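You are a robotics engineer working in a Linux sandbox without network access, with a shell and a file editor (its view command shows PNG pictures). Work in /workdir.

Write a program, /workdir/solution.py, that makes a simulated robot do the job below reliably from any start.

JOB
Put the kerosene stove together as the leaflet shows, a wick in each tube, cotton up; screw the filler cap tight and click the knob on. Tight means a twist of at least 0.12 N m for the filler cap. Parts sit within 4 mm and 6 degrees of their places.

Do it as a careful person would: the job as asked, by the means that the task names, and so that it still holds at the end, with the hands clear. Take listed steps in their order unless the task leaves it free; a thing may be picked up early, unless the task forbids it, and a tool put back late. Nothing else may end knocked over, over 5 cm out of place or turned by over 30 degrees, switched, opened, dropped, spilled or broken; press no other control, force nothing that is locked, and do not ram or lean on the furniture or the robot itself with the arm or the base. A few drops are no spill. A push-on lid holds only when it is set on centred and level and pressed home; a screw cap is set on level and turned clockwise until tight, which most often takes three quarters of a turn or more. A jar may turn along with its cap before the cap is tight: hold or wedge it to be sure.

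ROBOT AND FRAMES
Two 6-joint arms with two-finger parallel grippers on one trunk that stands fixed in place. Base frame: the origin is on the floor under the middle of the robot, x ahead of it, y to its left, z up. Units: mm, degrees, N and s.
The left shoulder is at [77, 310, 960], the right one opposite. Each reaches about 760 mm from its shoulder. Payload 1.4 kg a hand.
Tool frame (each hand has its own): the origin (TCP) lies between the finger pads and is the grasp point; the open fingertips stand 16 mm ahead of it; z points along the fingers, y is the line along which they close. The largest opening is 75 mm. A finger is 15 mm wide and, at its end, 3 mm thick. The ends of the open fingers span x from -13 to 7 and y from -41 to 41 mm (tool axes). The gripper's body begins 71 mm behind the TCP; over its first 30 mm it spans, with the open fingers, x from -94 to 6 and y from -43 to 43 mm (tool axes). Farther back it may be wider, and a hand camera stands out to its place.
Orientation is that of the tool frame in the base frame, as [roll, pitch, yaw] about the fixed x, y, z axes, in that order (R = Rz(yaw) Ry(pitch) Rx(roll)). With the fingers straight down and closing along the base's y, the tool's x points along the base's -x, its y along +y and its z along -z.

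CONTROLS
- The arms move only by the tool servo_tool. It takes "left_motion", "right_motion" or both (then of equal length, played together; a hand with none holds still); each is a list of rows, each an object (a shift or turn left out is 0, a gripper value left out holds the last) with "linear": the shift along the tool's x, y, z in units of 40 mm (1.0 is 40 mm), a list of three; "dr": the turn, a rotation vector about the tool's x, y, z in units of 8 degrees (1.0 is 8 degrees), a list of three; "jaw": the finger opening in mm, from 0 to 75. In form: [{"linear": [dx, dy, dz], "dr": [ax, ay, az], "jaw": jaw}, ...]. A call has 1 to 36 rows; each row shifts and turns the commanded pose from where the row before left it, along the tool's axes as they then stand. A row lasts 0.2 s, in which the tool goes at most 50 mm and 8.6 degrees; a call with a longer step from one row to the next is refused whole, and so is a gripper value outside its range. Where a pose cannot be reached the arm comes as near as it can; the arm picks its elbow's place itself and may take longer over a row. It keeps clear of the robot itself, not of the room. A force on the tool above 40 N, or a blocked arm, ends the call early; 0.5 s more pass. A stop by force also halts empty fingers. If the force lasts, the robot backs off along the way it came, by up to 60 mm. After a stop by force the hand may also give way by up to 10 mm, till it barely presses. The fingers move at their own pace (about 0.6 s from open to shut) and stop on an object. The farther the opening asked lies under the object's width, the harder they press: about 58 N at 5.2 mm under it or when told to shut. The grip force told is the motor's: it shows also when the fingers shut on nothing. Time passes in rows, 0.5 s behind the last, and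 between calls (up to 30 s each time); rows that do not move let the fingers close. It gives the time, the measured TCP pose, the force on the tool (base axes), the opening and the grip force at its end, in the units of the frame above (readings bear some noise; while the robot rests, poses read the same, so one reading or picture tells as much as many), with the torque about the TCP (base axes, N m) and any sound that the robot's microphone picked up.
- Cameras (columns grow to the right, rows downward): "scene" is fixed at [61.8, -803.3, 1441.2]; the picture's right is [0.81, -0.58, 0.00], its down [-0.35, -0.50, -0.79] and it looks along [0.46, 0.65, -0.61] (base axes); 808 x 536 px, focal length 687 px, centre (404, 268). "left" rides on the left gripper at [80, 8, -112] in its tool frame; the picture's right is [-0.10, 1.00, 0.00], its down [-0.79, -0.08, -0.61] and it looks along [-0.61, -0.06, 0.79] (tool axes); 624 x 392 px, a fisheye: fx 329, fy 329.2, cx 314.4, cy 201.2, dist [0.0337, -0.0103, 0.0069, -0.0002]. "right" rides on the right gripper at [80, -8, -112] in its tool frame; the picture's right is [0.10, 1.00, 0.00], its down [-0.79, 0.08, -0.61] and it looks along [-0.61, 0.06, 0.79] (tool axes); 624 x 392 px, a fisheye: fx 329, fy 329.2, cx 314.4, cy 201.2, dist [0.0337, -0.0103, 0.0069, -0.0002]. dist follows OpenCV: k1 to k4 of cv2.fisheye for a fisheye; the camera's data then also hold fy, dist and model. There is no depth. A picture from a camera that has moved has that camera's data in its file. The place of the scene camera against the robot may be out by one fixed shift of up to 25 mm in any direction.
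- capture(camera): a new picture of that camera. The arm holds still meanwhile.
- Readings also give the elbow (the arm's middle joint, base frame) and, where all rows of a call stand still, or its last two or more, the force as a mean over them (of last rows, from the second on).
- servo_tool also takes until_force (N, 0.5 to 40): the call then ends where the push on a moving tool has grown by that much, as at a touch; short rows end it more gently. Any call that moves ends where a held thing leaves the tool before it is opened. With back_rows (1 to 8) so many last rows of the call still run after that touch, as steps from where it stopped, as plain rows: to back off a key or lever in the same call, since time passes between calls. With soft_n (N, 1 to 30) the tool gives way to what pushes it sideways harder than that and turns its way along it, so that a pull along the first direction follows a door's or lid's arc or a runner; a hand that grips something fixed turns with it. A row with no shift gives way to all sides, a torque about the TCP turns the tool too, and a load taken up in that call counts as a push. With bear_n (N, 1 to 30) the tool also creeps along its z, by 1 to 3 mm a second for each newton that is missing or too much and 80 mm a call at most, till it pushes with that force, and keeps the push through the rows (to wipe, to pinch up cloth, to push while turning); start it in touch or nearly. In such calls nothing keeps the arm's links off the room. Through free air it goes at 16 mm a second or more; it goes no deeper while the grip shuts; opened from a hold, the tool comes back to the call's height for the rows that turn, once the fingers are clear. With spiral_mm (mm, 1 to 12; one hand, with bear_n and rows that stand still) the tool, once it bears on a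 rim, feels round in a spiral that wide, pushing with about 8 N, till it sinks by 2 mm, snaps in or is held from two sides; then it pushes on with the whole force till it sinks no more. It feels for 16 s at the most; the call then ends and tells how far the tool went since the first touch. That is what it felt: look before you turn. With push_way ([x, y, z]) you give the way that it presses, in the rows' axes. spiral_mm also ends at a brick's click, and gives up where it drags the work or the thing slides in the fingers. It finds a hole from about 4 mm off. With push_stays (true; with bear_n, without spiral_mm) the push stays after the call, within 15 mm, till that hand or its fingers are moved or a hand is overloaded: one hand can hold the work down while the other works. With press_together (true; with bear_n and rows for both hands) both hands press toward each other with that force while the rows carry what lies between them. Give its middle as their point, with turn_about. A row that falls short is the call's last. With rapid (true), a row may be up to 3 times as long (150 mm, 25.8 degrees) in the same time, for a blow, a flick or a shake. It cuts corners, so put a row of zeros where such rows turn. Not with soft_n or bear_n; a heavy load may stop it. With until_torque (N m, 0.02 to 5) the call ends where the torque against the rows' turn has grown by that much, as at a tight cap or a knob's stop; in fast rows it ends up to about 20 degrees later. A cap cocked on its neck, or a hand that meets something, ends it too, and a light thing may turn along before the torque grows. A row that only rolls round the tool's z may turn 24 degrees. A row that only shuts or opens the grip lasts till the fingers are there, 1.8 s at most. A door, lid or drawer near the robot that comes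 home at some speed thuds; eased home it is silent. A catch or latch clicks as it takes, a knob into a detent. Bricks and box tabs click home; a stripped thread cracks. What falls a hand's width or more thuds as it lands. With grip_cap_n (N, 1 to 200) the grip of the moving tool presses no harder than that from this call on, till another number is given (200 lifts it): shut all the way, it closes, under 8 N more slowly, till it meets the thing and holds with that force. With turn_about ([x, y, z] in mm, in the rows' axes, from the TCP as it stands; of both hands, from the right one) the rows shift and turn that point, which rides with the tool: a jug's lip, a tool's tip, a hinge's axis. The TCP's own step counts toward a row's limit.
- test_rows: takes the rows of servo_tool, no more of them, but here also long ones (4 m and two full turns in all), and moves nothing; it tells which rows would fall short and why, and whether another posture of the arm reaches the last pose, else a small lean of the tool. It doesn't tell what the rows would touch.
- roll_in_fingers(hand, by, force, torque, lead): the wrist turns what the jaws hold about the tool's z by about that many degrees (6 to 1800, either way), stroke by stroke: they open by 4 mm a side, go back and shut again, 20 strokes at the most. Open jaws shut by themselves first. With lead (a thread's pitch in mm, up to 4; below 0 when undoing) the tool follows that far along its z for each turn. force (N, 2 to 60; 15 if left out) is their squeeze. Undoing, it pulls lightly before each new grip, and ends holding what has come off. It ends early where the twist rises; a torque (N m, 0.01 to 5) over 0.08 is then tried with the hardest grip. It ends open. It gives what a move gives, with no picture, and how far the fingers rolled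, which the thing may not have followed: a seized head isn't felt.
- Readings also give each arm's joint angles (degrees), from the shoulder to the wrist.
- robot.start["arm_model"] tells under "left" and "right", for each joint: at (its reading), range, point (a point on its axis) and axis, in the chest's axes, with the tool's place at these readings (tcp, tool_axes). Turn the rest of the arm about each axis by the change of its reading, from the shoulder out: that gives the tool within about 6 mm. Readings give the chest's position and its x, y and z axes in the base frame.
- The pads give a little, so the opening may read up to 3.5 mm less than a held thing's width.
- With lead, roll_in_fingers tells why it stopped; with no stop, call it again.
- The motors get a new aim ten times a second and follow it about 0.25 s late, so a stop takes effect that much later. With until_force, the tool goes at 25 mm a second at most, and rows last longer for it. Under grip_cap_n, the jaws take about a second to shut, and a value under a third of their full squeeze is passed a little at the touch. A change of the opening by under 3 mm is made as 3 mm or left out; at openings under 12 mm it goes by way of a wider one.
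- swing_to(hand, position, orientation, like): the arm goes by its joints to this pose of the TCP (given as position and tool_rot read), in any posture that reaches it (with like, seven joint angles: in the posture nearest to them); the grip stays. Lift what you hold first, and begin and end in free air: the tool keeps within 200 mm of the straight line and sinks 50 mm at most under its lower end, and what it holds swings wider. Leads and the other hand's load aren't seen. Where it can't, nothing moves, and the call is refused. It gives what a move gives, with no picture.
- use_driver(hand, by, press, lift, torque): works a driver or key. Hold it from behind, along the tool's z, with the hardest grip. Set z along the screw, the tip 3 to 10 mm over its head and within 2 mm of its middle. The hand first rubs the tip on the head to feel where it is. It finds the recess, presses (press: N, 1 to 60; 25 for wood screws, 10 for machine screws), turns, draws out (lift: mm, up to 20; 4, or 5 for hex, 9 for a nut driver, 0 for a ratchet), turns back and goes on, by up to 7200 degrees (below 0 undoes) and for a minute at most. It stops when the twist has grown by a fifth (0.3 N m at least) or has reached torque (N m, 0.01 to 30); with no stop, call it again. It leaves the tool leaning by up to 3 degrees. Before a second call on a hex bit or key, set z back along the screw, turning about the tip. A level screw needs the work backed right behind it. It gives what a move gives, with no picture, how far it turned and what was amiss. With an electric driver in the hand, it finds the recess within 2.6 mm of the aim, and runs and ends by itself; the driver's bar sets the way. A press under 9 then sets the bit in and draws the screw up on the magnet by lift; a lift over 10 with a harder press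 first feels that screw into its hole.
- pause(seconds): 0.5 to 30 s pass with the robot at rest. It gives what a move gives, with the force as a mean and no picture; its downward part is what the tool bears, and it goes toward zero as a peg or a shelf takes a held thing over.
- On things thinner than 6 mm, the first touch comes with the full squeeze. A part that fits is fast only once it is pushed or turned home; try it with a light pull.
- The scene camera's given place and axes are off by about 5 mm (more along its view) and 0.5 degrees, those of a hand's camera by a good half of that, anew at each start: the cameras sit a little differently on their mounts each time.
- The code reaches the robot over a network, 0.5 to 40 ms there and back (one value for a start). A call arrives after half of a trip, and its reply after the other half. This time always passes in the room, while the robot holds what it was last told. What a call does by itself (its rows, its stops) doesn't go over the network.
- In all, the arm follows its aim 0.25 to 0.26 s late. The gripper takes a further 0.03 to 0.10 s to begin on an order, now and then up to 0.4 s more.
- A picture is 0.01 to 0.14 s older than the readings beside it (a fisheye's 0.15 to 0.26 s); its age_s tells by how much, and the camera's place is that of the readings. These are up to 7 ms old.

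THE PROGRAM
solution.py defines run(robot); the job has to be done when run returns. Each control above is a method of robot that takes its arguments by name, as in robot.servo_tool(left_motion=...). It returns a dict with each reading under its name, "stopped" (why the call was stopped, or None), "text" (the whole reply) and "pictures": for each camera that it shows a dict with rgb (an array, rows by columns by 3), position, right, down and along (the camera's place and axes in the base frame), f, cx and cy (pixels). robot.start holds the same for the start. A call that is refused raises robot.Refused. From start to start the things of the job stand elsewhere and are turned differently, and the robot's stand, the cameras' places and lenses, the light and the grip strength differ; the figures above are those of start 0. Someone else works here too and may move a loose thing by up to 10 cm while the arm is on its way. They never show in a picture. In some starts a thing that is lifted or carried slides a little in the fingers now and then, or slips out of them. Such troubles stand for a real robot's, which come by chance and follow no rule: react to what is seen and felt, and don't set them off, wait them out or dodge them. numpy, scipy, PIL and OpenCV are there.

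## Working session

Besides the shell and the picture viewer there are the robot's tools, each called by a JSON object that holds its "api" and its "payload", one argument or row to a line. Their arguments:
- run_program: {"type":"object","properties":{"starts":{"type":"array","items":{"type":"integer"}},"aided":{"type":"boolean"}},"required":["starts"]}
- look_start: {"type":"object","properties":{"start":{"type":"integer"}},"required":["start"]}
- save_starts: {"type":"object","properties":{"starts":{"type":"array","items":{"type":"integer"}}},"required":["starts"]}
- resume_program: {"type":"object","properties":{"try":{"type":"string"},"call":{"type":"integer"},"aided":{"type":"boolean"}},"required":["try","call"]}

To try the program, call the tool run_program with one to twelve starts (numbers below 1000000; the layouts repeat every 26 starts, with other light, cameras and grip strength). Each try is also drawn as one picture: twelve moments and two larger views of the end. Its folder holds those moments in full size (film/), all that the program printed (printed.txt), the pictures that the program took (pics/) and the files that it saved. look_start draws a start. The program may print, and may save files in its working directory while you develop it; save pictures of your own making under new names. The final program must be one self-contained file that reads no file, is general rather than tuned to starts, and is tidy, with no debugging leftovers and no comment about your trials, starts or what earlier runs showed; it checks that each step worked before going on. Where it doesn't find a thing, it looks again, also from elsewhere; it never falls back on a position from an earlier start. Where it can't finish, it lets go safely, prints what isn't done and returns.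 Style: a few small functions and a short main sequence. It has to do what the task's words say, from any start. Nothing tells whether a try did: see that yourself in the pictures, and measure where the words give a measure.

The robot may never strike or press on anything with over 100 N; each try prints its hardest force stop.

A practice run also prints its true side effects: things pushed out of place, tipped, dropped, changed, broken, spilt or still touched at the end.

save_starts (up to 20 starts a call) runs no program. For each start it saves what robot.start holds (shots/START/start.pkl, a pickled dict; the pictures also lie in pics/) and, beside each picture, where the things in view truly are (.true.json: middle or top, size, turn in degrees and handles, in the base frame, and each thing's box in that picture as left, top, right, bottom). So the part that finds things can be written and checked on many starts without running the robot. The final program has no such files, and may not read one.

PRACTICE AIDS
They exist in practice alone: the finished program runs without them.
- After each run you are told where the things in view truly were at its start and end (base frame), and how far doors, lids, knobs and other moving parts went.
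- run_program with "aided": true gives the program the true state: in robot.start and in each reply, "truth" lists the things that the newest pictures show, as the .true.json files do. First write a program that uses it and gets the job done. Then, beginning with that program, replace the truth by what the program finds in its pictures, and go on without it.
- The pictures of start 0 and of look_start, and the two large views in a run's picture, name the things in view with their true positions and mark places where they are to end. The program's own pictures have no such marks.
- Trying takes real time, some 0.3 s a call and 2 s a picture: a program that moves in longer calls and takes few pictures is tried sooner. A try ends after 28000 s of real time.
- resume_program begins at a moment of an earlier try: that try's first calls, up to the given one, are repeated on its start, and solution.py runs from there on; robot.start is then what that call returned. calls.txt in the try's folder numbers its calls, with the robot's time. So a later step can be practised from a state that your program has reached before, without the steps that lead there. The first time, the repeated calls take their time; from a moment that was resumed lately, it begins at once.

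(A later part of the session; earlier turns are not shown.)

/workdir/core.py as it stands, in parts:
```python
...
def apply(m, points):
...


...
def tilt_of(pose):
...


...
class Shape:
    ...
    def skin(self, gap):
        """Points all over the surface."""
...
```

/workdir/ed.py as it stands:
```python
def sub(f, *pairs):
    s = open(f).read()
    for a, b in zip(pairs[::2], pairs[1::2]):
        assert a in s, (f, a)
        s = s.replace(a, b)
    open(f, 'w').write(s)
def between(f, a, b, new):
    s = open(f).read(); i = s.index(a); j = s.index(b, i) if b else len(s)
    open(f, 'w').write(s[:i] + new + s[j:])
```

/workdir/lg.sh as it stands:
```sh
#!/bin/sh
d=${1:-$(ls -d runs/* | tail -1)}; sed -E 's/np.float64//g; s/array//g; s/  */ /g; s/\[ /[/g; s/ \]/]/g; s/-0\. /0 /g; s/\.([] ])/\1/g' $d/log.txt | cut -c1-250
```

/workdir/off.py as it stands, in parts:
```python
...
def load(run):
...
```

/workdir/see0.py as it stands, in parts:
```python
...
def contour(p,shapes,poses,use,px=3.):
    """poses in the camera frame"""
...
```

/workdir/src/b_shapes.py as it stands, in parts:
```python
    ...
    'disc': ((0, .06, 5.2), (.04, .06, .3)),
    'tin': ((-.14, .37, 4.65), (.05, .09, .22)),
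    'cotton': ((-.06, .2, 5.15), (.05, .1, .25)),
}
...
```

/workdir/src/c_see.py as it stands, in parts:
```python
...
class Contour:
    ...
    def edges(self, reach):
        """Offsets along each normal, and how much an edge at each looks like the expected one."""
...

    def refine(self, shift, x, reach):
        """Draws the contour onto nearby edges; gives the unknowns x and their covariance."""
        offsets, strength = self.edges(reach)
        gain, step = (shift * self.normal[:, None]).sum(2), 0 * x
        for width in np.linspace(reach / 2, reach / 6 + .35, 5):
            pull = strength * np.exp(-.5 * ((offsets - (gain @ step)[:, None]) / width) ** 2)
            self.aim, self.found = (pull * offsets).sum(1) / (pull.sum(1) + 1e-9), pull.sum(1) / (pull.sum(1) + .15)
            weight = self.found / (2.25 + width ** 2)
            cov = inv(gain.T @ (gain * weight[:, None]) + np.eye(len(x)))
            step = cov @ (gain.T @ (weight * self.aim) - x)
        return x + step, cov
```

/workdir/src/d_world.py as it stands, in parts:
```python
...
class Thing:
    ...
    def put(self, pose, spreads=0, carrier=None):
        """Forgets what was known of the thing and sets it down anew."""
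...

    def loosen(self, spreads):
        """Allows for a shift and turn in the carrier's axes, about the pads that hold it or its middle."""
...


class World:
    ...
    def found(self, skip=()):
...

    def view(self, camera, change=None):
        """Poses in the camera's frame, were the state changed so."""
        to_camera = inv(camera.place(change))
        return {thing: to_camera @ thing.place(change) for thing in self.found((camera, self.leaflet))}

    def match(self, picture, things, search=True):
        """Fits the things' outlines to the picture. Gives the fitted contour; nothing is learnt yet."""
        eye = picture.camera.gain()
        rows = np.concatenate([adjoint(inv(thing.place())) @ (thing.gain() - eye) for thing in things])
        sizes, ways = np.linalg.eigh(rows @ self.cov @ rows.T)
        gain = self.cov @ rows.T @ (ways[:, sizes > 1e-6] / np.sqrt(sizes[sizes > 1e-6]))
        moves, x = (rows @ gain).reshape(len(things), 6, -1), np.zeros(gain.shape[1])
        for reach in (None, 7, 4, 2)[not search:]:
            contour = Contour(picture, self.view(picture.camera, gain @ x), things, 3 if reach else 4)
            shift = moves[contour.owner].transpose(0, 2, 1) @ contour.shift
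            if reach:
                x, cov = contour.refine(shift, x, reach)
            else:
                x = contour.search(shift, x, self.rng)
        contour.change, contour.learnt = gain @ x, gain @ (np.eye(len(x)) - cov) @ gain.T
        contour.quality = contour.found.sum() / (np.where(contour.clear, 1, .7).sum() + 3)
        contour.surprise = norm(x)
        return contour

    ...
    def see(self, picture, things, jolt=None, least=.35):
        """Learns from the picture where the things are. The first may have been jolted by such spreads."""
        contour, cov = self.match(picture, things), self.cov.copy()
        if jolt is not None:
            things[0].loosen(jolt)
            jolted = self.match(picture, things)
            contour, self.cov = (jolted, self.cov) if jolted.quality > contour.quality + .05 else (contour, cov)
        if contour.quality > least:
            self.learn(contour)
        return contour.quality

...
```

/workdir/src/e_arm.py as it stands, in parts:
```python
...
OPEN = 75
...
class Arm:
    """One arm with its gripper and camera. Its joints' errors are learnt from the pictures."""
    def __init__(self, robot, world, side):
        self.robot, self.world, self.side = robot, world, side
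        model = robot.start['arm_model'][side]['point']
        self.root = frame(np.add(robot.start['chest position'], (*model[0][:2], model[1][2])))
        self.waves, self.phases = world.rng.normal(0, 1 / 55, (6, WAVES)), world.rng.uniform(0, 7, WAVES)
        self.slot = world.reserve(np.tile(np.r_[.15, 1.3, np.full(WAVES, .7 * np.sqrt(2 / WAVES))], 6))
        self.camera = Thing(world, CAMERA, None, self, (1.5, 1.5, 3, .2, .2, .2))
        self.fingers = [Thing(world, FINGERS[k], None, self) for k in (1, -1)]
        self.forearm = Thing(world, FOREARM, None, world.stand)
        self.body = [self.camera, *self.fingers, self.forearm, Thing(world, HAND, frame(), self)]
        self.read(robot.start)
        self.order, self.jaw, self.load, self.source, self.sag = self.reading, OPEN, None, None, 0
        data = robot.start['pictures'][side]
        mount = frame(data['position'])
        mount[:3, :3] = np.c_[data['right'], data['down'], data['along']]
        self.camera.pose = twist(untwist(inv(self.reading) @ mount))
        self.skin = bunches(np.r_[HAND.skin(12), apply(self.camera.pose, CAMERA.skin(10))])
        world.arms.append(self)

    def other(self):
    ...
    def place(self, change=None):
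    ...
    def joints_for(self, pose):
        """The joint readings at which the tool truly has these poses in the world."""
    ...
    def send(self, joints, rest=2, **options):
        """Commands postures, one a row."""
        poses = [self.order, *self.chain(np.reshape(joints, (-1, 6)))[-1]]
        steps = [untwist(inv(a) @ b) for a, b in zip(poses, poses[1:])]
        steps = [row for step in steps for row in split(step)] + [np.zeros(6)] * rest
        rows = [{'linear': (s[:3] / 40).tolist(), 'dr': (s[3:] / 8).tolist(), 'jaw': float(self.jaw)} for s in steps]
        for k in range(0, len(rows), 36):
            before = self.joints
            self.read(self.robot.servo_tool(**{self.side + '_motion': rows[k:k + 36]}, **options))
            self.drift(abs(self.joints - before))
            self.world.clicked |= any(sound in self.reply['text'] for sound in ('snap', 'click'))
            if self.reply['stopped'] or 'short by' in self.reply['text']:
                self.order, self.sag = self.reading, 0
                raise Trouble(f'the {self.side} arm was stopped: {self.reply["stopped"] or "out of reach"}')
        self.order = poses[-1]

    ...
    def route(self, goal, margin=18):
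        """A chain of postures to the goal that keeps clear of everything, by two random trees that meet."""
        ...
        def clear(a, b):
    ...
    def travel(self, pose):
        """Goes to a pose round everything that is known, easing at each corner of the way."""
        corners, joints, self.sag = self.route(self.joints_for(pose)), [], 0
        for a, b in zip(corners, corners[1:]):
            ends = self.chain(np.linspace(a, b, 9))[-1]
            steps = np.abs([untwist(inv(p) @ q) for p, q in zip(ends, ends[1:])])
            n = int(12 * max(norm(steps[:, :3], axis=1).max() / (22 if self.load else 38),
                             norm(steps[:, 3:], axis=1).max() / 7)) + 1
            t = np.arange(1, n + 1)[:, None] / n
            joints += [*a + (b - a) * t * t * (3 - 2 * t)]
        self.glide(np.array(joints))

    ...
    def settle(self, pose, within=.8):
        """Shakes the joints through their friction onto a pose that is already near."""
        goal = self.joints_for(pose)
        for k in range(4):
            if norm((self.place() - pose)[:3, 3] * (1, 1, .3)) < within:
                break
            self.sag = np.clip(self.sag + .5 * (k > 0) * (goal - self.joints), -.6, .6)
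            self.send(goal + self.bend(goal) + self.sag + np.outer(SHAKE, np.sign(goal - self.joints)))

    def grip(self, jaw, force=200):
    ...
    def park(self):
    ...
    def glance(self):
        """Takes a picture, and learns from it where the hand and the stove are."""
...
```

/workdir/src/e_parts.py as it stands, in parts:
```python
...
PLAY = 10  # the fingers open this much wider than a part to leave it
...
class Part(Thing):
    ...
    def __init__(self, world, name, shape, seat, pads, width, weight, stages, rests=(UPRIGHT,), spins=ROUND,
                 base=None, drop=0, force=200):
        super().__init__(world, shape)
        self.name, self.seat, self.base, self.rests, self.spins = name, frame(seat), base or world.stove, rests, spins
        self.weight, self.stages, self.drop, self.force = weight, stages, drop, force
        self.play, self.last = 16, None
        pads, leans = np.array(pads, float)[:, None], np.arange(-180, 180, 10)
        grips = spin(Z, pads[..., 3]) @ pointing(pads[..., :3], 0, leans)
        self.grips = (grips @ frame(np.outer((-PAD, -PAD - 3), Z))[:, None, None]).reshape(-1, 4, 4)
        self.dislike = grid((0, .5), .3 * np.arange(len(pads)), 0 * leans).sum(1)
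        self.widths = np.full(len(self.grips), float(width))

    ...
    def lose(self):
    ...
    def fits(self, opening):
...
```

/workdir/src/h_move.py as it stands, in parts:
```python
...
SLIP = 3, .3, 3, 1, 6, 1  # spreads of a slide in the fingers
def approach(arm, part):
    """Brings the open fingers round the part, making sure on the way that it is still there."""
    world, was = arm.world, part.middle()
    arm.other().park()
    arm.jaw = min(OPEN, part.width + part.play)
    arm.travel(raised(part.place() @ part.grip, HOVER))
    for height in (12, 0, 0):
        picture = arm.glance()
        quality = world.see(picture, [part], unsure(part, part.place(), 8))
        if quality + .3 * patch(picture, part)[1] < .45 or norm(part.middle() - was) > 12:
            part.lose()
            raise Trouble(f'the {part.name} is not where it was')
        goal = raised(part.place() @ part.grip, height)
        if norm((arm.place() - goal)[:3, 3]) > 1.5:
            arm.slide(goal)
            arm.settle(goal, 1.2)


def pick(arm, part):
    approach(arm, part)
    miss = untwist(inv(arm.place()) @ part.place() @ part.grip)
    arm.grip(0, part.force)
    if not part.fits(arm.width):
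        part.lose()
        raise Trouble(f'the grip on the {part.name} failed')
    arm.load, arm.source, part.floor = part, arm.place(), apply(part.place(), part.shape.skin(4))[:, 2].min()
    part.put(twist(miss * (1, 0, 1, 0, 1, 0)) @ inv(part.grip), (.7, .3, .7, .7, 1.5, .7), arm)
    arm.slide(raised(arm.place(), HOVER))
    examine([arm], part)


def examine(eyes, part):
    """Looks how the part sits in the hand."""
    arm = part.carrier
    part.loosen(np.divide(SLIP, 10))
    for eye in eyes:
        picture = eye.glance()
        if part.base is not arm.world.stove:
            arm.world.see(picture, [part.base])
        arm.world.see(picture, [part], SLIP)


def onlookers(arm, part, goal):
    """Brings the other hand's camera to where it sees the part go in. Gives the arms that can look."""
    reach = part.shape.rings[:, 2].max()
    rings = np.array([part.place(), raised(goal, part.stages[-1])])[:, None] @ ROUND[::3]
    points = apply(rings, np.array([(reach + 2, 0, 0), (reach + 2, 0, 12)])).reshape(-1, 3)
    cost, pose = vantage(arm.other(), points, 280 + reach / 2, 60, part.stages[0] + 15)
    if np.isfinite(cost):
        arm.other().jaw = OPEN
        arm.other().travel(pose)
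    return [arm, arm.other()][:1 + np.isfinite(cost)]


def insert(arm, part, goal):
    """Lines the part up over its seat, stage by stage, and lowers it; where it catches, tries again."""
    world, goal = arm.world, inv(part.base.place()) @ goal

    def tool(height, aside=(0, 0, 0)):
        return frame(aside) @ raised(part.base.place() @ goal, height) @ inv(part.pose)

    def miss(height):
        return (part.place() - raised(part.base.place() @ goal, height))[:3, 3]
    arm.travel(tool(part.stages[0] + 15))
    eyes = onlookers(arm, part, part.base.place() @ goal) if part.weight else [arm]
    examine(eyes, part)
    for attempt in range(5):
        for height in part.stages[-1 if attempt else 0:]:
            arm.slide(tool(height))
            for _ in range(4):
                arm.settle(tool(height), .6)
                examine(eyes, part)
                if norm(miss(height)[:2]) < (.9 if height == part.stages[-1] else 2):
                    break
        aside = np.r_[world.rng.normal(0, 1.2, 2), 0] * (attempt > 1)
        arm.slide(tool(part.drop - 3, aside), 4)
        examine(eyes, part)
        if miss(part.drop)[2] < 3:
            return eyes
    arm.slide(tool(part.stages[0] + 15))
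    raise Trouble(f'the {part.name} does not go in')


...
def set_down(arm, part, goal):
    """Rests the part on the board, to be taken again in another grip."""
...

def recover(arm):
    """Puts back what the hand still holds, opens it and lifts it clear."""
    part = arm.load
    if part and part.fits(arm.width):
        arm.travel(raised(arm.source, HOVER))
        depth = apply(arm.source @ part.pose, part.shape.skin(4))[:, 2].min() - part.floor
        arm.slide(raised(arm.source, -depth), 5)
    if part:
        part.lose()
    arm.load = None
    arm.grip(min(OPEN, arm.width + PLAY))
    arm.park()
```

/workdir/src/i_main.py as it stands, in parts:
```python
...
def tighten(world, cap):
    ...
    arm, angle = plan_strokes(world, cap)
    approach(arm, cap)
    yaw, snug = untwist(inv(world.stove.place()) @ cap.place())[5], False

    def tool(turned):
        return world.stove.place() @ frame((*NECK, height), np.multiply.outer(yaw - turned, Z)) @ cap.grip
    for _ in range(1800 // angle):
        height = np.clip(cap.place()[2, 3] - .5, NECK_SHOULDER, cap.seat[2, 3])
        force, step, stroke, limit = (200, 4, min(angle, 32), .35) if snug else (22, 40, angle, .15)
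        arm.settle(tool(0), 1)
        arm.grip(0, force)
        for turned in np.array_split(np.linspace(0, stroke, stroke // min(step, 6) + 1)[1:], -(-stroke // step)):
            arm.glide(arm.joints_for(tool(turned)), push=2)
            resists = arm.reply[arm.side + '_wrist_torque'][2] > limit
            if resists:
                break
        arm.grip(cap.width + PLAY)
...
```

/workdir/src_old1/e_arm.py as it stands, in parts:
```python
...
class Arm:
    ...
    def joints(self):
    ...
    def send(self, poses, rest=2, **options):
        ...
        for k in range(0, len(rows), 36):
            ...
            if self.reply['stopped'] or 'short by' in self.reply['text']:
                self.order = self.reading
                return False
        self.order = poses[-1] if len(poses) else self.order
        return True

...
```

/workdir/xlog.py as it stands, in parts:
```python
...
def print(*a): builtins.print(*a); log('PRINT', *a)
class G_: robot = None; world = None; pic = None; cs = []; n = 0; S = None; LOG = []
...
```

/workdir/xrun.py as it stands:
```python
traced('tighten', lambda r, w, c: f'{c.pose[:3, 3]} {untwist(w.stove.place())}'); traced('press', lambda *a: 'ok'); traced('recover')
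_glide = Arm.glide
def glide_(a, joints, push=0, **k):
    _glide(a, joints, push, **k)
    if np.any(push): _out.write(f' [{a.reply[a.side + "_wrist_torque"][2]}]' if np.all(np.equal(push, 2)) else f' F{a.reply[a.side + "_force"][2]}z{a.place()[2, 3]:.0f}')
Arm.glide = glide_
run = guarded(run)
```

View /workdir/v/a.png

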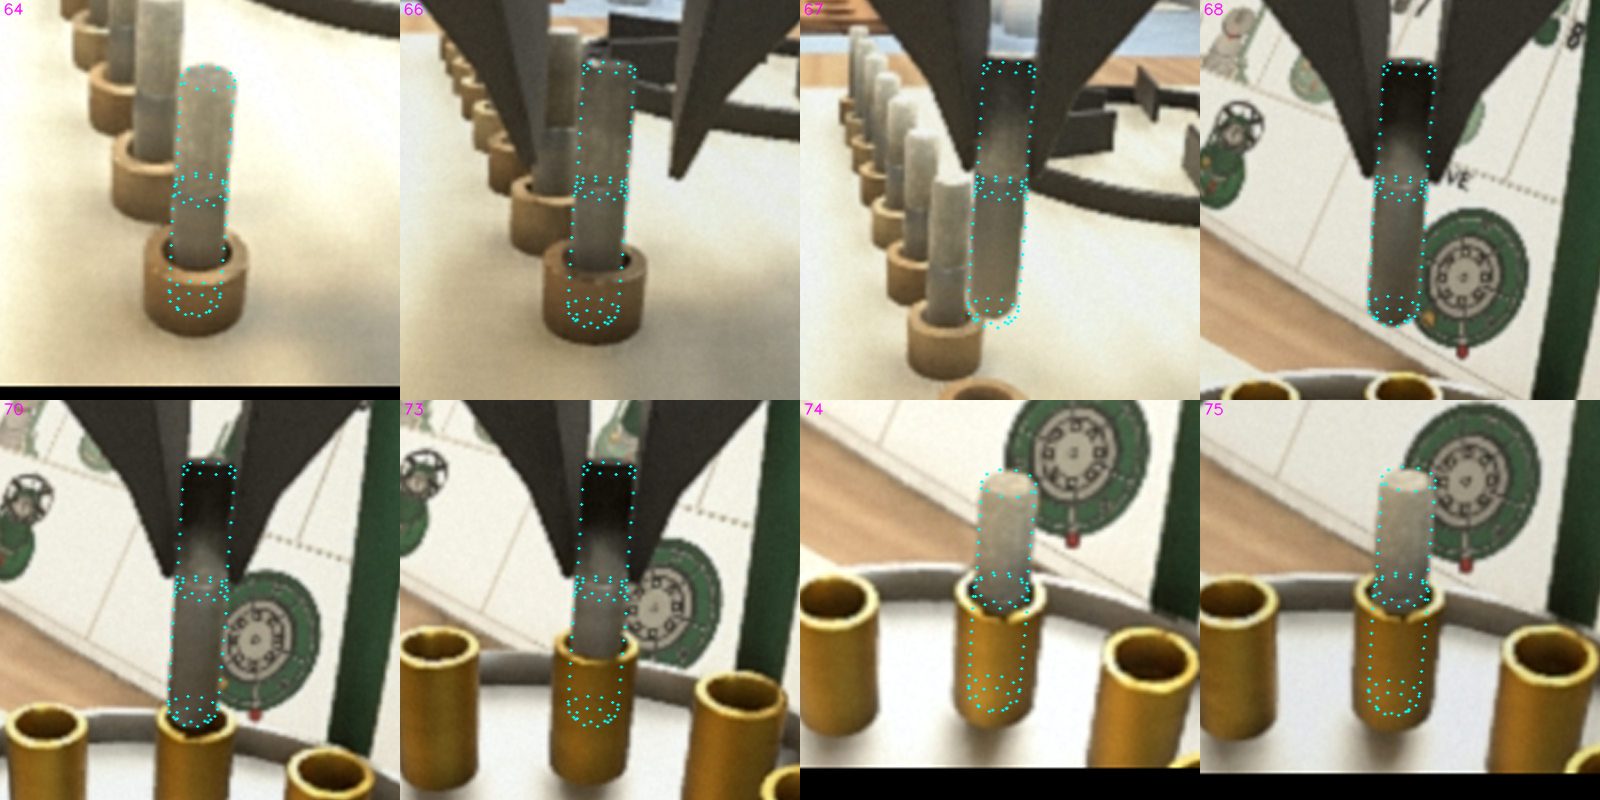

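```bash
cd /workdir && python3 - <<'E'
from ed import *
sub('src/d_world.py', "for thing in self.found((camera, self.leaflet))}", "for thing in self.found((camera,))}")
sub('src/b_shapes.py', "'cotton': ((-.06, .2, 5.15), (.05, .1, .25))", "'cotton': ((-.08, .24, 4.95), (.05, .1, .4))", "'tin': ((-.14, .37, 4.65), (.05, .09, .22))", "'tin': ((-.1, .28, 4.6), (.06, .11, .3))")
sub('src/i_main.py', "(200, 4, min(angle, 32), .35)", "(200, 1, 20, .32)")
E
cat >> xrun.py <<'E'
_settle = Arm.settle; _send = Arm.send
def settle_(a, pose, within=.8):
    g = a.joints_for(pose); G_.SET.append((a.side, g, a.joints.copy(), [], a.load and a.load.name)); G_.insettle = True
    try: _settle(a, pose, within)
    finally: G_.insettle = False
def send_(a, joints, *r, **k):
    _send(a, joints, *r, **k)
    if G_.insettle: G_.SET[-1][3].append((a.joints.copy(), np.array(a.sag))); pickle.dump(G_.SET, open('settle.pkl', 'wb'))
G_.SET = []; G_.insettle = False; Arm.settle = settle_; Arm.send = send_
E
cat > xlax.py <<'E'
_seated = seated
def seated(eyes, part):
    r = _seated(eyes, part)
    if 'wick' in part.name: part.put(part.seat, 0, part.base); return True
    return r
E
./mk.sh dev.py xlog.py xrun.py xlax.py
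```

```text
(no output)
```

{"api": "run_program", "payload": {
  "starts": [0],
  "aided": true
}}

```text
start 0: the program ran to its end; ended at 1644 s after 652 calls; force stops 0; side effects: none; picture: runs/024_start0/film.png
truly, at the start (base frame, mm): stove wick middle [425.0, 205.0, 778.0], turned -90.0 degrees; stove wick middle [425.0, 167.0, 778.0], turned -90.0 degrees; stove wick middle [425.0, 129.0, 778.0], turned -90.0 degrees; stove wick middle [425.0, 91.0, 778.0], turned -90.0 degrees; stove wick middle [425.0, 53.0, 778.0], turned -90.0 degrees; stove wick middle [425.0, 15.0, 778.0], turned -90.0 degrees; stove wick middle [425.0, -23.0, 778.0], turned -90.0 degrees; stove wick middle [425.0, -61.0, 778.0], turned -90.0 degrees; inner burner sleeve middle [598.0, -541.0, 796.0], turned 82.0 degrees; outer burner sleeve middle [393.0, -440.0, 800.0], turned -47.0 degrees; heat shield middle [697.0, -401.0, 808.0], turned 84.0 degrees; flame spreader middle [393.0, -289.0, 766.0], turned -89.0 degrees; pan support middle [590.0, 125.0, 765.0], turned -90.0 degrees; filler cap middle [377.0, -50.0, 761.0], turned -49.0 degrees; lever knob middle [408.0, -106.0, 763.0], turned 103.0 degrees; cream work board middle [540.0, -130.0, 753.0], turned -90.0 degrees
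truly, at the end (base frame, mm): stove wick middle [425.0, 205.0, 778.0], turned -90.0 degrees; stove wick middle [425.0, 167.0, 778.0], turned -90.0 degrees; stove wick middle [425.0, 128.0, 778.0], turned -93.0 degrees; stove wick middle [568.0, -93.0, 853.0], turned -146.0 degrees; stove wick middle [599.0, -168.0, 853.0], turned -132.0 degrees; stove wick middle [599.0, -93.0, 853.0], turned -147.0 degrees; stove wick middle [621.0, -145.0, 853.0], turned -140.0 degrees; stove wick middle [620.0, -116.0, 853.0], turned -153.0 degrees; inner burner sleeve middle [598.0, -541.0, 796.0], turned 82.0 degrees; outer burner sleeve middle [393.0, -440.0, 800.0], turned -47.0 degrees; heat shield middle [697.0, -401.0, 808.0], turned 84.0 degrees; flame spreader middle [393.0, -289.0, 766.0], turned -89.0 degrees; pan support middle [590.0, 125.0, 765.0], turned -90.0 degrees; filler cap middle [495.0, -101.0, 845.0], turned -130.0 degrees; lever knob middle [475.0, -185.0, 832.0], turned -111.0 degrees
the wick 6 does not go in; trying again
not found: wick 6; trying again
not found: wick 6; trying again
the wick 6 is not where it was; trying again
no grip for the wick 6; trying again
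no grip for the wick 6; trying again
gave up on the wick 6. Not done: wick 6, wick 7, wick 8, inner sleeve, flame spreader, outer sleeve, heat shield, pan support
```

```bash
cd /workdir && ./lg.sh | grep -v identify | awk '/> plan c[0-9]* wick 1/{f=1} f' | cut -c1-170 | head -120
```

```text
> plan c207 wick 1
< plan 0.5s right pick(yaw 70 lean 40) place(yaw 20 lean 40) pad [0 0 42] w 9.0+16 final True [37 15 75.5]
> pick c207 wick 1 right
 p58 c209 r wick 1 0.61 0.60 d [0 0 0 0 0 -0] at [-159.9 69 25.9] true[-0.1 0 0.1] t0/0
 p59 c213 r wick 1 0.54 0.59 d [-5 -0.1 0 0 0 0] at [-161.5 64.3 25.9] true[1.5 4.7 0.1] t0/0
 p60 c217 r wick 1 0.55 0.61 d [8.2 0.3 0.5 0 0 -0] at [-159.1 72 26.4] true[-0.9 -3 -0.4] t0/0
 p61 c221 r wick 1 0.56 0.65 d [-3.9 0.6 1.1 0.7 5.5 -0] at [-159.4 70.1 66.6] true[-0.6 -1.1 -0.6] t0/6
< pick 14.9s width 8.8 force 27.4
> insert c221 wick 1 right
 p62 c223 r wick 1 0.79 0.62 d [0.8 -0.2 -0.3 -0.3 -0.5 -0] at [35.9 16.1 150.1] true[-2.9 -0.7 -0.1] t6/1
 p63 c229 r wick 1 0.79 0.77 d [0 -0.1 -0.2 -0.3 0.4 -0] at [37 13.6 131.5] true[-2.8 -1.4 0.5] t5/1
 p64 c233 r wick 1 0.79 0.80 d [0.3 -0.1 0 -0.1 -0.2 -0] at [38.2 14 134.4] true[-3 -1 0.6] t6/0
 p65 c238 r wick 1 0.80 0.79 d [0.4 0 0.2 -0.1 -0.3 -0] at [37.3 14.1 133.9] true[-3.2 -1.5 0.1] t5/0
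 p66 c240 r wick 1 0.71 0.66 d [0 0 0.2 0 -0.2 -0] at [39 14.7 113.3] true[-3.5 -1.2 -0.3] t6/1
< insert 36.4s eyes 1 at [2.1 -1 11.9 -0.1 -0.7 -0.3]
> seated c242 wick 1
 p67 c243 r wick 1 0.67 0.72 d [-0.3 -0.5 -0.4 0.1 -0.1 0] at [37.1 13.2 100.9] true[-0.6 0.2 0.1] t0/0
< seated 1.1s True [-0.3 -0.5 -0.4 0.1 -0.1 0]
> plan c243 wick 2
< plan 0.5s right pick(yaw 70 lean 40) place(yaw 20 lean 40) pad [0 0 42] w 9.0+16 final True [37.5 -16.9 75.5]
> pick c243 wick 2 right
 p68 c245 r wick 2 0.57 0.57 d [0 -0.1 0.1 0 0 -0] at [-160 107 26] true[0 0 0] t0/0
 p69 c249 r wick 2 0.61 0.55 d [-0.1 0 0 0 0 -0] at [-160 106.9 26] true[0 0.1 -0] t0/0
 p70 c252 r wick 2 0.62 0.70 d [-4.3 -0.1 0.1 0 0 -0] at [-161.4 102.8 26.1] true[1.4 4.2 -0.1] t0/0
 p71 c258 r wick 2 0.46 0.51 d [6.7 0.4 -0.9 0.6 -8 -0] at [-161.6 105.5 65.7] true[0.6 1.5 1.3] t0/8
< pick 17.5s width 9.0 force 29.3
> insert c258 wick 2 right
 p72 c261 r wick 2 0.66 0.65 d [-1.2 -0.1 0.9 0 0.2 -0] at [38 -20.7 155.3] true[1.5 0.4 0.7] t8/0
 p73 c267 r wick 2 0.53 0.55 d [-0.1 -0.1 0.1 0 0 -0] at [38.9 -18.3 135.9] true[0.8 1 0.1] t8/0
 p74 c272 r wick 2 0.59 0.65 d [-3.2 -0.2 2 -0.2 3.4 -0] at [36.1 -16.9 136.1] true[2.7 1.6 -1.1] t8/3
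 p75 c277 r wick 2 0.61 0.61 d [0 0 0.1 -0.1 -0.2 0] at [38 -17.5 134.6] true[2.7 1.1 -1.6] t4/0
 p76 c279 r wick 2 0.43 0.46 d [-0.2 0 0.1 0 -0.2 0] at [35.7 -16.7 111] true[3 1.4 -1] t5/0
< insert 43.8s eyes 1 at [-1.5 0.9 9.6 0.2 -0.2 -0.1]
> seated c281 wick 2
 p77 c282 r wick 2 0.54 0.54 d [-0.3 0.3 0 -0.1 -0.1 -0] at [37.5 -15.3 101.4] true[0.3 0 -0.4] t0/0
< seated 1.1s True [-0.3 0.3 0 -0.1 -0.1 -0]
> plan c282 wick 3
< plan 0.4s right pick(yaw 80 lean 40) place(yaw 30 lean 40) pad [0 0 42] w 9.0+16 final True [16.1 36.6 75.5]
> pick c282 wick 3 right
 p78 c284 r wick 3 0.70 0.69 d [1.5 0.1 0.1 0 0 -0] at [-159.9 146.5 26] true[-0.1 -1.5 0] t0/0
 p79 c289 r wick 3 0.68 0.73 d [1.6 0 0.1 0 0 -0] at [-159.6 148.1 26.1] true[-0.4 -3.1 -0.1] t0/0
 p80 c291 r wick 3 0.64 0.68 d [-0.2 0 0.3 0 0 -0] at [-159.6 147.9 26.4] true[-0.4 -2.9 -0.4] t0/0
 p81 c296 r wick 3 0.61 0.61 d [-0.2 0.3 0.2 0.3 0.3 0] at [-160.6 147.2 67.6] true[-0.4 -3.2 -0.6] t0/0
< pick 18.5s width 8.8 force 27.3
> insert c296 wick 3 right
 p82 c298 r wick 3 0.69 0.74 d [-3.5 -0.3 -0.2 -0.4 4.2 -0] at [11.5 33.9 153.4] true[-2.8 -1.3 0.6] t1/4
 p83 c304 r wick 3 0.70 0.69 d [-0.6 0 -0.1 -0.2 1.3 0] at [16.1 35.7 135.9] true[-3.4 -1.3 0.1] t5/1
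 p84 c309 r wick 3 0.71 0.67 d [-0.3 0 0 0 0.3 0] at [15.8 36.6 134.6] true[-3 -1.4 0.4] t6/0
 p85 c311 r wick 3 0.57 0.55 d [0 0 0 0 0 0] at [17.5 37 113.2] true[-3.9 -1.8 -0.2] t5/1
< insert 28.9s eyes 1 at [1.6 -0.3 11.8 0 -0.5 -0.4]
> seated c313 wick 3
 p86 c314 r wick 3 0.64 0.73 d [-1.5 -1.3 -2.1 -0.1 -1.1 0] at [13.9 35 99.2] true[1.7 1.3 1.8] t0/1
< seated 1.1s True [-1.5 -1.3 -2.1 -0.1 -1.1 0]
> plan c314 wick 4
< plan 0.4s right pick(yaw 80 lean 30) place(yaw 20 lean 30) pad [0 0 42] w 9.0+16 final True [16 -37.7 75.5]
> pick c314 wick 4 right
 p87 c316 r wick 4 0.60 0.59 d [0.8 0.2 0.1 0 0 -0] at [-160.1 183.8 26] true[0.1 -0.8 0] t0/0
 p88 c320 r wick 4 0.60 0.63 d [-0.2 -0.1 0.2 0 0 0] at [-160 183.6 26.1] true[0 -0.6 -0.1] t0/0
 p89 c322 r wick 4 0.62 0.64 d [-0.3 -0.1 0.1 0 0 -0] at [-160 183.4 26.2] true[0 -0.4 -0.2] t0/0
 p90 c327 r wick 4 0.51 0.65 d [-2.3 0.3 2.2 0.4 4.9 -0] at [-159.4 181.9 69] true[0.4 1.1 -2] t0/5
< pick 15.8s width 8.8 force 31.5
> insert c327 wick 4 right
 p91 c329 r wick 4 0.65 0.71 d [2.6 -0.2 -1.9 -0.4 0.4 0] at [16.4 -37.4 146.8] true[-4.4 -1.3 1.2] t5/1
 p92 c335 r wick 4 0.70 0.73 d [0.1 0 -0.3 -0.1 1 0] at [16.5 -38.5 134.1] true[-4.6 -2.1 0.9] t5/1
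 p93 c340 r wick 4 0.73 0.73 d [0.2 0 -0.1 0 0.5 0] at [16.3 -38.3 133.4] true[-4.5 -2.1 1.6] t6/1
 p94 c344 r wick 4 0.79 0.78 d [0 0 -0.1 0 0.4 -0] at [16.6 -36.8 134.5] true[-4.7 -1.6 1.5] t7/0
 p95 c346 r wick 4 0.66 0.66 d [0 0 0 0 0.1 0] at [18.5 -36.4 113.8] true[-4.5 -2 1.2] t8/1
< insert 34.7s eyes 1 at [3.1 0.3 12.4 -0.2 -0.6 0.1]
> seated c348 wick 4
 p96 c349 r wick 4 0.56 0.54 d [-0.5 -0.1 -0.2 -0.1 0.1 0] at [15.8 -37.4 101.2] true[0.1 0 -0.2] t0/0
< seated 1.1s True [-0.5 -0.1 -0.2 -0.1 0.1 0]
> plan c349 wick 5
< plan 0.4s right pick(yaw 80 lean 40) place(yaw 40 lean 40) pad [0 0 42] w 9.0+16 final True [-14.6 36.5 75.5]
> pick c349 wick 5 right
 p97 c351 r wick 5 0.67 0.66 d [1.3 0.1 0.2 0 0 -0] at [-159.9 222.3 26.1] true[-0.1 -1.3 -0.1] t0/0
 p98 c355 r wick 5 0.66 0.66 d [-0.2 -0.1 0.2 0 0 0] at [-159.9 222.1 26.3] true[-0.1 -1.1 -0.3] t0/0
 p99 c357 r wick 5 0.65 0.71 d [2.3 0 0.3 0 0 -0] at [-159.5 224.4 26.6] true[-0.5 -3.4 -0.6] t0/0
 p100 c362 r wick 5 0.65 0.69 d [-0.6 0.5 -0.6 0.3 0.5 0] at [-159.3 223.9 67] true[-0.7 -2.9 -0] t0/0
< pick 14.1s width 8.8 force 37.7
> insert c362 wick 5 right
 p101 c364 r wick 5 0.75 0.72 d [-2.5 -0.1 -0.1 -0.1 2.7 -0] at [-16.4 35.4 155.5] true[-3.1 -2 0.5] t1/3
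 p102 c370 r wick 5 0.69 0.72 d [-0.2 -0.1 0.1 -0.1 0.2 0] at [-15.6 37.9 134] true[-2.8 -2.7 -0] t3/0
 p103 c372 r wick 5 0.72 0.73 d [-0.5 -0.1 0 -0.1 0.6 -0] at [-15.1 36.6 133.9] true[-2.3 -2.4 0.1] t3/1
 p104 c374 r wick 5 0.54 0.56 d [0 0 0 0 0 0] at [-13.8 37 110.8] true[-2.7 -2 0.2] t5/0
< insert 24.5s eyes 1 at [1.1 -0.1 9.4 -0.1 -0.3 -0]
> seated c376 wick 5
 p105 c377 r wick 5 0.63 0.56 d [-0.7 -0.4 -0.4 0 -0.1 0] at [-15.5 35.5 101] true[0 0.4 0] t0/0
< seated 1.1s True [-0.7 -0.4 -0.4 0 -0.1 0]
> plan c377 wick 6
< plan 0.4s right pick(yaw 70 lean 40) place(yaw -40 lean 40) pad [0 0 42] w 9.0+16 final True [-14.7 -38 75.5]
> pick c377 wick 6 right
 p106 c379 r wick 6 0.66 0.65 d [0.1 -0.1 0.2 0 0 -0] at [-159.9 259.1 26.1] true[-0.1 -0.1 -0.1] t0/0
 p107 c384 r wick 6 0.69 0.70 d [-0.4 0.1 0.4 0 0 0] at [-160.1 258.7 26.5] true[0.1 0.3 -0.5] t0/0
 p108 c386 r wick 6 0.63 0.64 d [-0.4 0 0.2 0 0 0] at [-160.2 258.3 26.7] true[0.2 0.7 -0.7] t0/0
 p109 c389 r wick 6 0.53 0.62 d [-0.4 0.3 2.4 0.4 4.3 -0] at [-159.4 260 66.3] true[-0.6 0 -1.3] t0/5
< pick 14.6s width 9.0 force 30.4
> insert c389 wick 6 right
 p110 c391 r wick 6 0.69 0.69 d [0.4 -0.1 -0.3 -0.1 1 0] at [-14.9 -39.3 153.9] true[-1.7 1.5 -0.9] t5/1
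 p111 c397 r wick 6 0.70 0.69 d [-0.2 0 -0.1 0 0.9 -0] at [-16.3 -38.5 130.3] true[-2.4 1.8 -0.3] t5/1
 p112 c401 r wick 6 0.67 0.69 d [-0.3 0 -0.1 -0.1 0.7 -0] at [-15.7 -36.8 133.7] true[-2.8 2 -0.7] t6/1
 p113 c404 r wick 6 0.70 0.61 d [0.2 0 0 -0.1 0.1 -0] at [-14.6 -37.9 134.7] true[-3 1.3 -0.7] t7/0
 p114 c406 r wick 6 0.56 0.61 d [-0.2 0.1 0 0.2 2.3 -0] at [-13.6 -38.5 115.2] true[-3 1.8 -0.2] t7/2
 p115 c409 r wick 6 0.74 0.63 d [-0.1 0 -0.1 -0.1 0.6 0] at [-14.6 -37 131.1] true[-4.5 2.3 -0.1] t9/1
 p116 c411 r wick 6 0.71 0.56 d [0 0 0 0 0.4 0] at [-14.7 -38.1 117.9] true[-4.5 2.4 -0.9] t10/0
 p117 c417 r wick 6 0.76 0.65 d [0.1 0 0 0 0.1 0] at [-14.2 -36.9 133.9] true[-5.1 2.2 -0.9] t10/0
 p118 c420 r wick 6 0.77 0.70 d [-0.3 0 -0.1 -0.1 0.3 0] at [-15.6 -37.9 131.9] true[-4.7 2.1 -0.9] t10/0
 p119 c422 r wick 6 0.74 0.59 d [-0.1 0 0 0 0.2 0] at [-15.1 -38.1 118.4] true[-5.3 2.4 -0.4] t11/1
 p120 c428 r wick 6 0.77 0.77 d [-0.4 0 0 0 0.3 -0] at [-17.2 -37.5 132.8] true[-4.3 2.6 -0.8] t10/1
 p121 c433 r wick 6 0.76 0.74 d [-0.2 0 0 -0.1 0.2 0] at [-16.4 -38 132.9] true[-5.1 2.2 -0.9] t10/0
 p122 c435 r wick 6 0.73 0.55 d [0 0 0.1 0 0.2 -0] at [-15.2 -38 118.2] true[-4.3 2.1 -0.2] t11/0
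 p123 c439 r wick 6 0.74 0.76 d [-0.2 0 -0.1 -0.1 0.2 0] at [-15.9 -36.3 132.8] true[-4.6 2.2 -0.8] t10/0
 p124 c442 r wick 6 0.79 0.68 d [0.1 0 0 0 -0.1 0] at [-15.8 -38.6 133] true[-4.6 2.6 -1] t10/0
 p125 c444 r wick 6 0.74 0.59 d [0 0 0 0 0.2 0] at [-15 -38.6 118.2] true[-4.4 2.4 -1.2] t11/1
PRINT the wick 6 does not go in; trying again
> recover c445 left
> recover c446 right
> find c452
PRINT not found: wick 6; trying again
> recover c517 left
> recover c518 right
```

```bash
cd /workdir && cat > t26.py <<'E'
import pickle, sys, numpy as np
np.set_printoptions(precision=2, suppress=True, linewidth=200)
S = pickle.load(open(f'runs/{sys.argv[1]}/settle.pkl', 'rb')); S = [s for s in S if s[3]]
print(len(S))
for side, g, q0, its, load in S[int(sys.argv[2]):int(sys.argv[3])]:
    print(side[0], load, g.round(), 'e0', g - q0)
    for q, sag in its: print('       ', g - q, 'sag', sag)
E
python3 t26.py 024_start0 14 30
```

```text
49
r None [ 27.  29.  25.   4.  27. -36.] e0 [-0.18  1.09 -0.5  -0.32  0.37 -0.03]
        [-0.1   0.77 -0.28 -0.19  0.05  0.02] sag [0. 0. 0. 0. 0. 0.]
        [-0.11  0.52 -0.3  -0.06  0.23 -0.  ] sag [-0.05  0.38 -0.14 -0.1   0.02  0.01]
r None [ 26.  30.  27.   2.  27. -36.] e0 [-0.04  0.56 -0.27 -0.28  0.12  0.09]
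        [-0.2   0.42 -0.03 -0.41  0.23 -0.09] sag [-0.05  0.38 -0.14 -0.1   0.02  0.01]
        [-0.05  0.2  -0.12 -0.06  0.12  0.08] sag [-0.15  0.59 -0.16 -0.3   0.14 -0.03]
r wick 1 [ 18.  43. -19.  21.   1.  -1.] e0 [ 0.08  0.93 -0.65 -0.02 -0.19  0.16]
        [-0.16  0.42 -0.08 -0.28  0.08  0.  ] sag [0. 0. 0. 0. 0. 0.]
        [-0.14  0.3   0.13 -0.47  0.2   0.08] sag [-0.08  0.21 -0.04 -0.14  0.04  0.  ]
        [-0.12  0.14  0.14 -0.32  0.13 -0.04] sag [-0.15  0.36  0.02 -0.37  0.14  0.04]
        [-0.05 -0.   -0.26  0.12 -0.02  0.01] sag [-0.21  0.43  0.09 -0.53  0.2   0.02]
r wick 1 [ 18.  43. -18.  20.   1.  -1.] e0 [ 0.03 -0.38  0.56 -0.75  0.13  0.18]
        [-0.06  0.05  0.04 -0.16 -0.   -0.1 ] sag [-0.21  0.43  0.09 -0.53  0.2   0.02]
        [ 0.04  0.24 -0.02  0.   -0.05  0.03] sag [-0.24  0.46  0.11 -0.6   0.2  -0.03]
        [ 0.05  0.11 -0.06  0.07 -0.06  0.04] sag [-0.22  0.58  0.1  -0.6   0.18 -0.01]
r wick 1 [ 18.  43. -18.  20.   1.  -1.] e0 [ 0.01  0.23 -0.39  0.55  0.07  0.12]
        [ 0.14  0.07 -0.32  0.44 -0.05  0.14] sag [-0.22  0.58  0.1  -0.6   0.18 -0.01]
        [ 0.01 -0.14 -0.06 -0.21  0.1  -0.08] sag [-0.15  0.6  -0.06 -0.38  0.15  0.06]
        [ 0.    0.03 -0.19  0.06  0.13 -0.02] sag [-0.14  0.53 -0.09 -0.48  0.2   0.02]
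        [-0.   -0.01  0.19 -0.29 -0.04  0.04] sag [-0.14  0.54 -0.19 -0.45  0.26  0.  ]
r None [ 32.  31.  21.   4.  24. -31.] e0 [ 0.01  0.83 -0.22 -0.71  0.08  0.19]
        [-0.15  0.63  0.1  -0.84  0.25  0.15] sag [0. 0. 0. 0. 0. 0.]
        [ 0.02  0.28  0.13 -0.71 -0.05  0.28] sag [-0.08  0.32  0.05 -0.42  0.13  0.07]
r None [ 31.  33.  22.   1.  24. -31.] e0 [ 0.13  0.63  0.01 -0.72 -0.08 -0.05]
        [-0.02  0.52 -0.29 -0.05 -0.07  0.03] sag [-0.08  0.32  0.05 -0.42  0.13  0.07]
r None [ 31.  33.  22.   1.  24. -31.] e0 [ 0.17  0.16 -0.3   0.02 -0.34  0.25]
        [ 0.01  0.31 -0.16 -0.36 -0.09  0.08] sag [-0.08  0.32  0.05 -0.42  0.13  0.07]
        [-0.05  0.25 -0.12 -0.11  0.06 -0.06] sag [-0.07  0.47 -0.03 -0.6   0.08  0.11]
r wick 2 [ 15.  55. -47.  49.   2.  -4.] e0 [-0.11  0.87 -1.02  0.11 -0.05 -0.02]
        [ 0.01  0.7  -0.46 -0.28 -0.03  0.25] sag [0. 0. 0. 0. 0. 0.]
        [-0.13  0.28 -0.37 -0.03  0.26 -0.03] sag [ 0.01  0.35 -0.23 -0.14 -0.01  0.13]
        [-0.01  0.15 -0.06 -0.22  0.    0.07] sag [-0.06  0.49 -0.42 -0.15  0.12  0.11]
        [ 0.05  0.23  0.05 -0.12 -0.06  0.11] sag [-0.06  0.56 -0.45 -0.26  0.12  0.15]
r wick 2 [ 15.  55. -47.  49.   2.  -4.] e0 [ 0.11  0.17  0.17 -0.12  0.1   0.09]
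        [ 0.07  0.85 -0.6   0.26  0.1   0.04] sag [-0.06  0.56 -0.45 -0.26  0.12  0.15]
        [ 0.01 -0.23  1.4  -0.85  0.15 -0.17] sag [-0.03  0.6  -0.6  -0.13  0.17  0.16]
        [-0.02  0.28 -0.17 -0.02 -0.12 -0.02] sag [-0.02  0.49  0.1  -0.56  0.25  0.08]
        [-0.04  0.1   0.03 -0.13 -0.02  0.14] sag [-0.03  0.6   0.01 -0.57  0.18  0.07]
r wick 2 [ 15.  50. -36.  40.   3.  -4.] e0 [-0.21 -4.81 10.76 -9.37  0.35  0.26]
        [-0.06  0.3  -0.72  0.3   0.08  0.14] sag [-0.03  0.6   0.01 -0.57  0.18  0.07]
        [-0.01  0.29  0.23 -0.15 -0.02  0.07] sag [-0.06  0.6  -0.35 -0.42  0.22  0.14]
        [ 0.01  0.12 -0.09 -0.07 -0.15  0.03] sag [-0.07  0.6  -0.23 -0.5   0.21  0.18]
        [-0.03  0.36 -0.52  0.33  0.02 -0.09] sag [-0.06  0.6  -0.28 -0.53  0.14  0.19]
r None [ 35.  37.  10.  11.  28. -37.] e0 [-0.05  0.92 -0.37 -0.61  0.21  0.1 ]
        [-0.19  0.94 -0.74 -0.31  0.32  0.17] sag [0. 0. 0. 0. 0. 0.]
        [-0.05  0.64 -0.48  0.01 -0.   -0.09] sag [-0.1   0.47 -0.37 -0.16  0.16  0.08]
        [-0.01  0.41 -0.03 -0.1   0.11  0.05] sag [-0.12  0.6  -0.6  -0.15  0.16  0.04]
r None [ 35.  39.  11.   9.  28. -37.] e0 [ 0.02  0.44  0.27 -0.62  0.09  0.2 ]
        [ 0.1   0.37 -0.14 -0.18  0.05  0.05] sag [-0.12  0.6  -0.6  -0.15  0.16  0.04]
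r wick 3 [ 19.  40. -15.  20.   8.  -7.] e0 [ 0.03  0.69 -0.47 -0.54  0.04 -0.11]
        [-0.03  0.94 -0.92 -0.24  0.06  0.04] sag [0. 0. 0. 0. 0. 0.]
        [-0.01  0.56 -0.28 -0.1   0.08  0.22] sag [-0.02  0.47 -0.46 -0.12  0.03  0.02]
        [-0.03  0.42 -0.36  0.13  0.04  0.07] sag [-0.02  0.6  -0.6  -0.17  0.07  0.13]
        [-0.    0.39 -0.08 -0.22  0.14  0.09] sag [-0.03  0.6  -0.6  -0.1   0.09  0.16]
r wick 3 [ 19.  39. -13.  18.   8.  -7.] e0 [-0.12 -0.64  2.33 -2.82  0.55  0.37]
        [ 0.02  0.14  0.08 -0.31 -0.09  0.06] sag [-0.03  0.6  -0.6  -0.1   0.09  0.16]
        [-0.08  0.32  0.16 -0.33  0.2  -0.18] sag [-0.03  0.6  -0.56 -0.26  0.05  0.19]
        [-0.05  0.17 -0.28  0.16  0.17  0.07] sag [-0.06  0.6  -0.48 -0.42  0.15  0.11]
        [ 0.06  0.27 -0.26  0.23 -0.01 -0.09] sag [-0.09  0.6  -0.6  -0.34  0.24  0.14]
r None [ 41.  45.  -8.  28.  19. -35.] e0 [-0.41  0.89 -0.47 -0.11  0.37 -0.43]
        [-0.07  0.78 -0.51 -0.34  0.21 -0.11] sag [0. 0. 0. 0. 0. 0.]
        [ 0.    0.33 -0.37  0.04  0.13  0.1 ] sag [-0.03  0.39 -0.26 -0.17  0.11 -0.05]
```

```bash
cd /workdir && python3 - <<'E'
from ed import *
between('src/c_see.py', '    def refine(self', None, '''    def refine(self, shift, x, reach):
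        """Draws the contour onto nearby edges; gives the unknowns x and their covariance.

        One more unknown allows for glare and blur, which make a thing look stouter or slimmer."""
        offsets, strength = self.edges(reach)
        outward = np.sign(((self.pixels - self.pixels.sum(0) / max(len(offsets), 1)) * self.normal).sum(1))
        gain, x, step = np.c_[(shift * self.normal[:, None]).sum(2), .6 * outward], np.r_[x, 0], np.zeros(len(x) + 1)
        for width in np.linspace(reach / 2, reach / 6 + .35, 5):
            pull = strength * np.exp(-.5 * ((offsets - (gain @ step)[:, None]) / width) ** 2)
            aim, self.found = (pull * offsets).sum(1) / (pull.sum(1) + 1e-9), pull.sum(1) / (pull.sum(1) + .15)
            weight = self.found / (2.25 + width ** 2)
            cov = inv(gain.T @ (gain * weight[:, None]) + np.eye(len(x)))
            step = cov @ (gain.T @ (weight * aim) - x)
        return (x + step)[:-1], cov[:-1, :-1]


''')
sub('src/d_world.py', "jolted.quality > contour.quality + .05", "jolted.quality > contour.quality + .15", "        contour.surprise = norm(x)\n", "")
sub('src/e_arm.py', "corners, joints, self.sag = self.route(self.joints_for(pose)), [], 0", "corners, joints = self.route(self.joints_for(pose)), []",
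    "self.order, self.sag = self.reading, 0\n", "self.order = self.reading\n", "(goal - self.joints), -.6, .6)", "(goal - self.joints), -1.2, 1.2)")
sub('src/h_move.py', "    part.loosen(np.divide(SLIP, 10))\n", "    part.loosen(np.divide(SLIP, 8) * (len(eyes) - 1))\n",
    "onlookers(arm, part, part.base.place() @ goal) if part.weight else [arm]", "onlookers(arm, part, part.base.place() @ goal)",
    "return [arm, arm.other()][:1 + np.isfinite(cost)]", "return [arm.other(), arm] if np.isfinite(cost) else [arm]",
    "        picture = arm.glance()\n        quality", "        picture = arm.glance()\n        part.loosen(part.rolls * np.array((1, 1, 0, 0, 0, 1)))\n        quality".replace("part.rolls", "(abs(tilt_of(part.place()) - 90) < 30)"))
between('src/h_move.py', 'def recover(arm)', None, '''def recover(arm):
    """Puts back what the hand still holds, opens it and lifts it clear."""
    part = arm.load
    if part and part.fits(arm.width):
        set_down(arm, part, part.source)
    elif part:
        part.lose()
    arm.load = None
    arm.grip(min(OPEN, arm.width + PLAY))
    arm.park()


''')
sub('src/h_move.py', "    arm.load, arm.source, part.floor = part, arm.place(), apply(part.place(), part.shape.skin(4))[:, 2].min()\n", "    arm.load, part.source = part, part.place()\n")
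sub('src/e_arm.py', "self.order, self.jaw, self.load, self.source, self.sag = self.reading, OPEN, None, None, 0", "self.order, self.jaw, self.load, self.sag = self.reading, OPEN, None, 0")
sub('src/e_parts.py', "self.play, self.last = 16, None", "self.play, self.source, self.last = 16, None, None")
E
./mk.sh dev.py xlog.py xrun.py
```

```text
(no output)
```

{"api": "run_program", "payload": {
  "starts": [0,5],
  "aided": true
}}

```text
start 0: the program ran to its end; ended at 1880 s after 853 calls; force stops 0; side effects: none; picture: runs/025_start0/film.png
truly, at the start (base frame, mm): stove wick middle [425.0, 205.0, 778.0], turned -90.0 degrees; stove wick middle [425.0, 167.0, 778.0], turned -90.0 degrees; stove wick middle [425.0, 129.0, 778.0], turned -90.0 degrees; stove wick middle [425.0, 91.0, 778.0], turned -90.0 degrees; stove wick middle [425.0, 53.0, 778.0], turned -90.0 degrees; stove wick middle [425.0, 15.0, 778.0], turned -90.0 degrees; stove wick middle [425.0, -23.0, 778.0], turned -90.0 degrees; stove wick middle [425.0, -61.0, 778.0], turned -90.0 degrees; inner burner sleeve middle [598.0, -541.0, 796.0], turned 82.0 degrees; outer burner sleeve middle [393.0, -440.0, 800.0], turned -47.0 degrees; heat shield middle [697.0, -401.0, 808.0], turned 84.0 degrees; flame spreader middle [393.0, -289.0, 766.0], turned -89.0 degrees; pan support middle [590.0, 125.0, 765.0], turned -90.0 degrees; filler cap middle [377.0, -50.0, 761.0], turned -49.0 degrees; lever knob middle [408.0, -106.0, 763.0], turned 103.0 degrees; cream work board middle [540.0, -130.0, 753.0], turned -90.0 degrees
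truly, at the end (base frame, mm): outer burner sleeve middle [587.0, -130.0, 875.0], turned 51.0 degrees; heat shield middle [587.0, -129.0, 883.0], turned 114.0 degrees; flame spreader middle [586.0, -131.0, 921.0], turned -100.0 degrees; pan support middle [586.0, -131.0, 960.0], turned -90.0 degrees; filler cap middle [496.0, -101.0, 845.0], turned -129.0 degrees; lever knob middle [477.0, -186.0, 832.0], turned -104.0 degrees

start 5: the program ran to its end; ended at 1654 s after 761 calls; force stops 0; side effects: none; picture: runs/025_start5/film.png
truly, at the start (base frame, mm): stove wick middle [375.0, 255.0, 778.0], turned -90.0 degrees; stove wick middle [375.0, 217.0, 778.0], turned -90.0 degrees; stove wick middle [375.0, 179.0, 778.0], turned -90.0 degrees; stove wick middle [375.0, 141.0, 778.0], turned -90.0 degrees; stove wick middle [375.0, 103.0, 778.0], turned -90.0 degrees; stove wick middle [375.0, 65.0, 778.0], turned -90.0 degrees; stove wick middle [375.0, 27.0, 778.0], turned -90.0 degrees; stove wick middle [375.0, -11.0, 778.0], turned -90.0 degrees; inner burner sleeve middle [653.0, -245.0, 796.0], turned 84.0 degrees; outer burner sleeve middle [340.0, -362.0, 800.0], turned 86.0 degrees; heat shield middle [624.0, -414.0, 808.0], turned 179.0 degrees; flame spreader middle [479.0, -263.0, 766.0], turned -46.0 degrees; pan support middle [537.0, 259.0, 765.0], turned -173.0 degrees; filler cap middle [331.0, -228.0, 761.0], turned 127.0 degrees; lever knob middle [418.0, 91.0, 763.0], turned 80.0 degrees; cream work board middle [490.0, -80.0, 753.0], turned -90.0 degrees
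truly, at the end (base frame, mm): inner burner sleeve middle [536.0, -79.0, 871.0], turned 115.0 degrees; outer burner sleeve middle [536.0, -77.0, 875.0], turned -174.0 degrees; heat shield middle [536.0, -80.0, 883.0], turned -121.0 degrees; flame spreader middle [537.0, -78.0, 921.0], turned -16.0 degrees; pan support middle [536.0, -80.0, 960.0], turned 150.0 degrees; filler cap middle [446.0, -50.0, 845.0], turned 87.0 degrees; lever knob middle [427.0, -135.0, 832.0], turned -132.0 degrees
```

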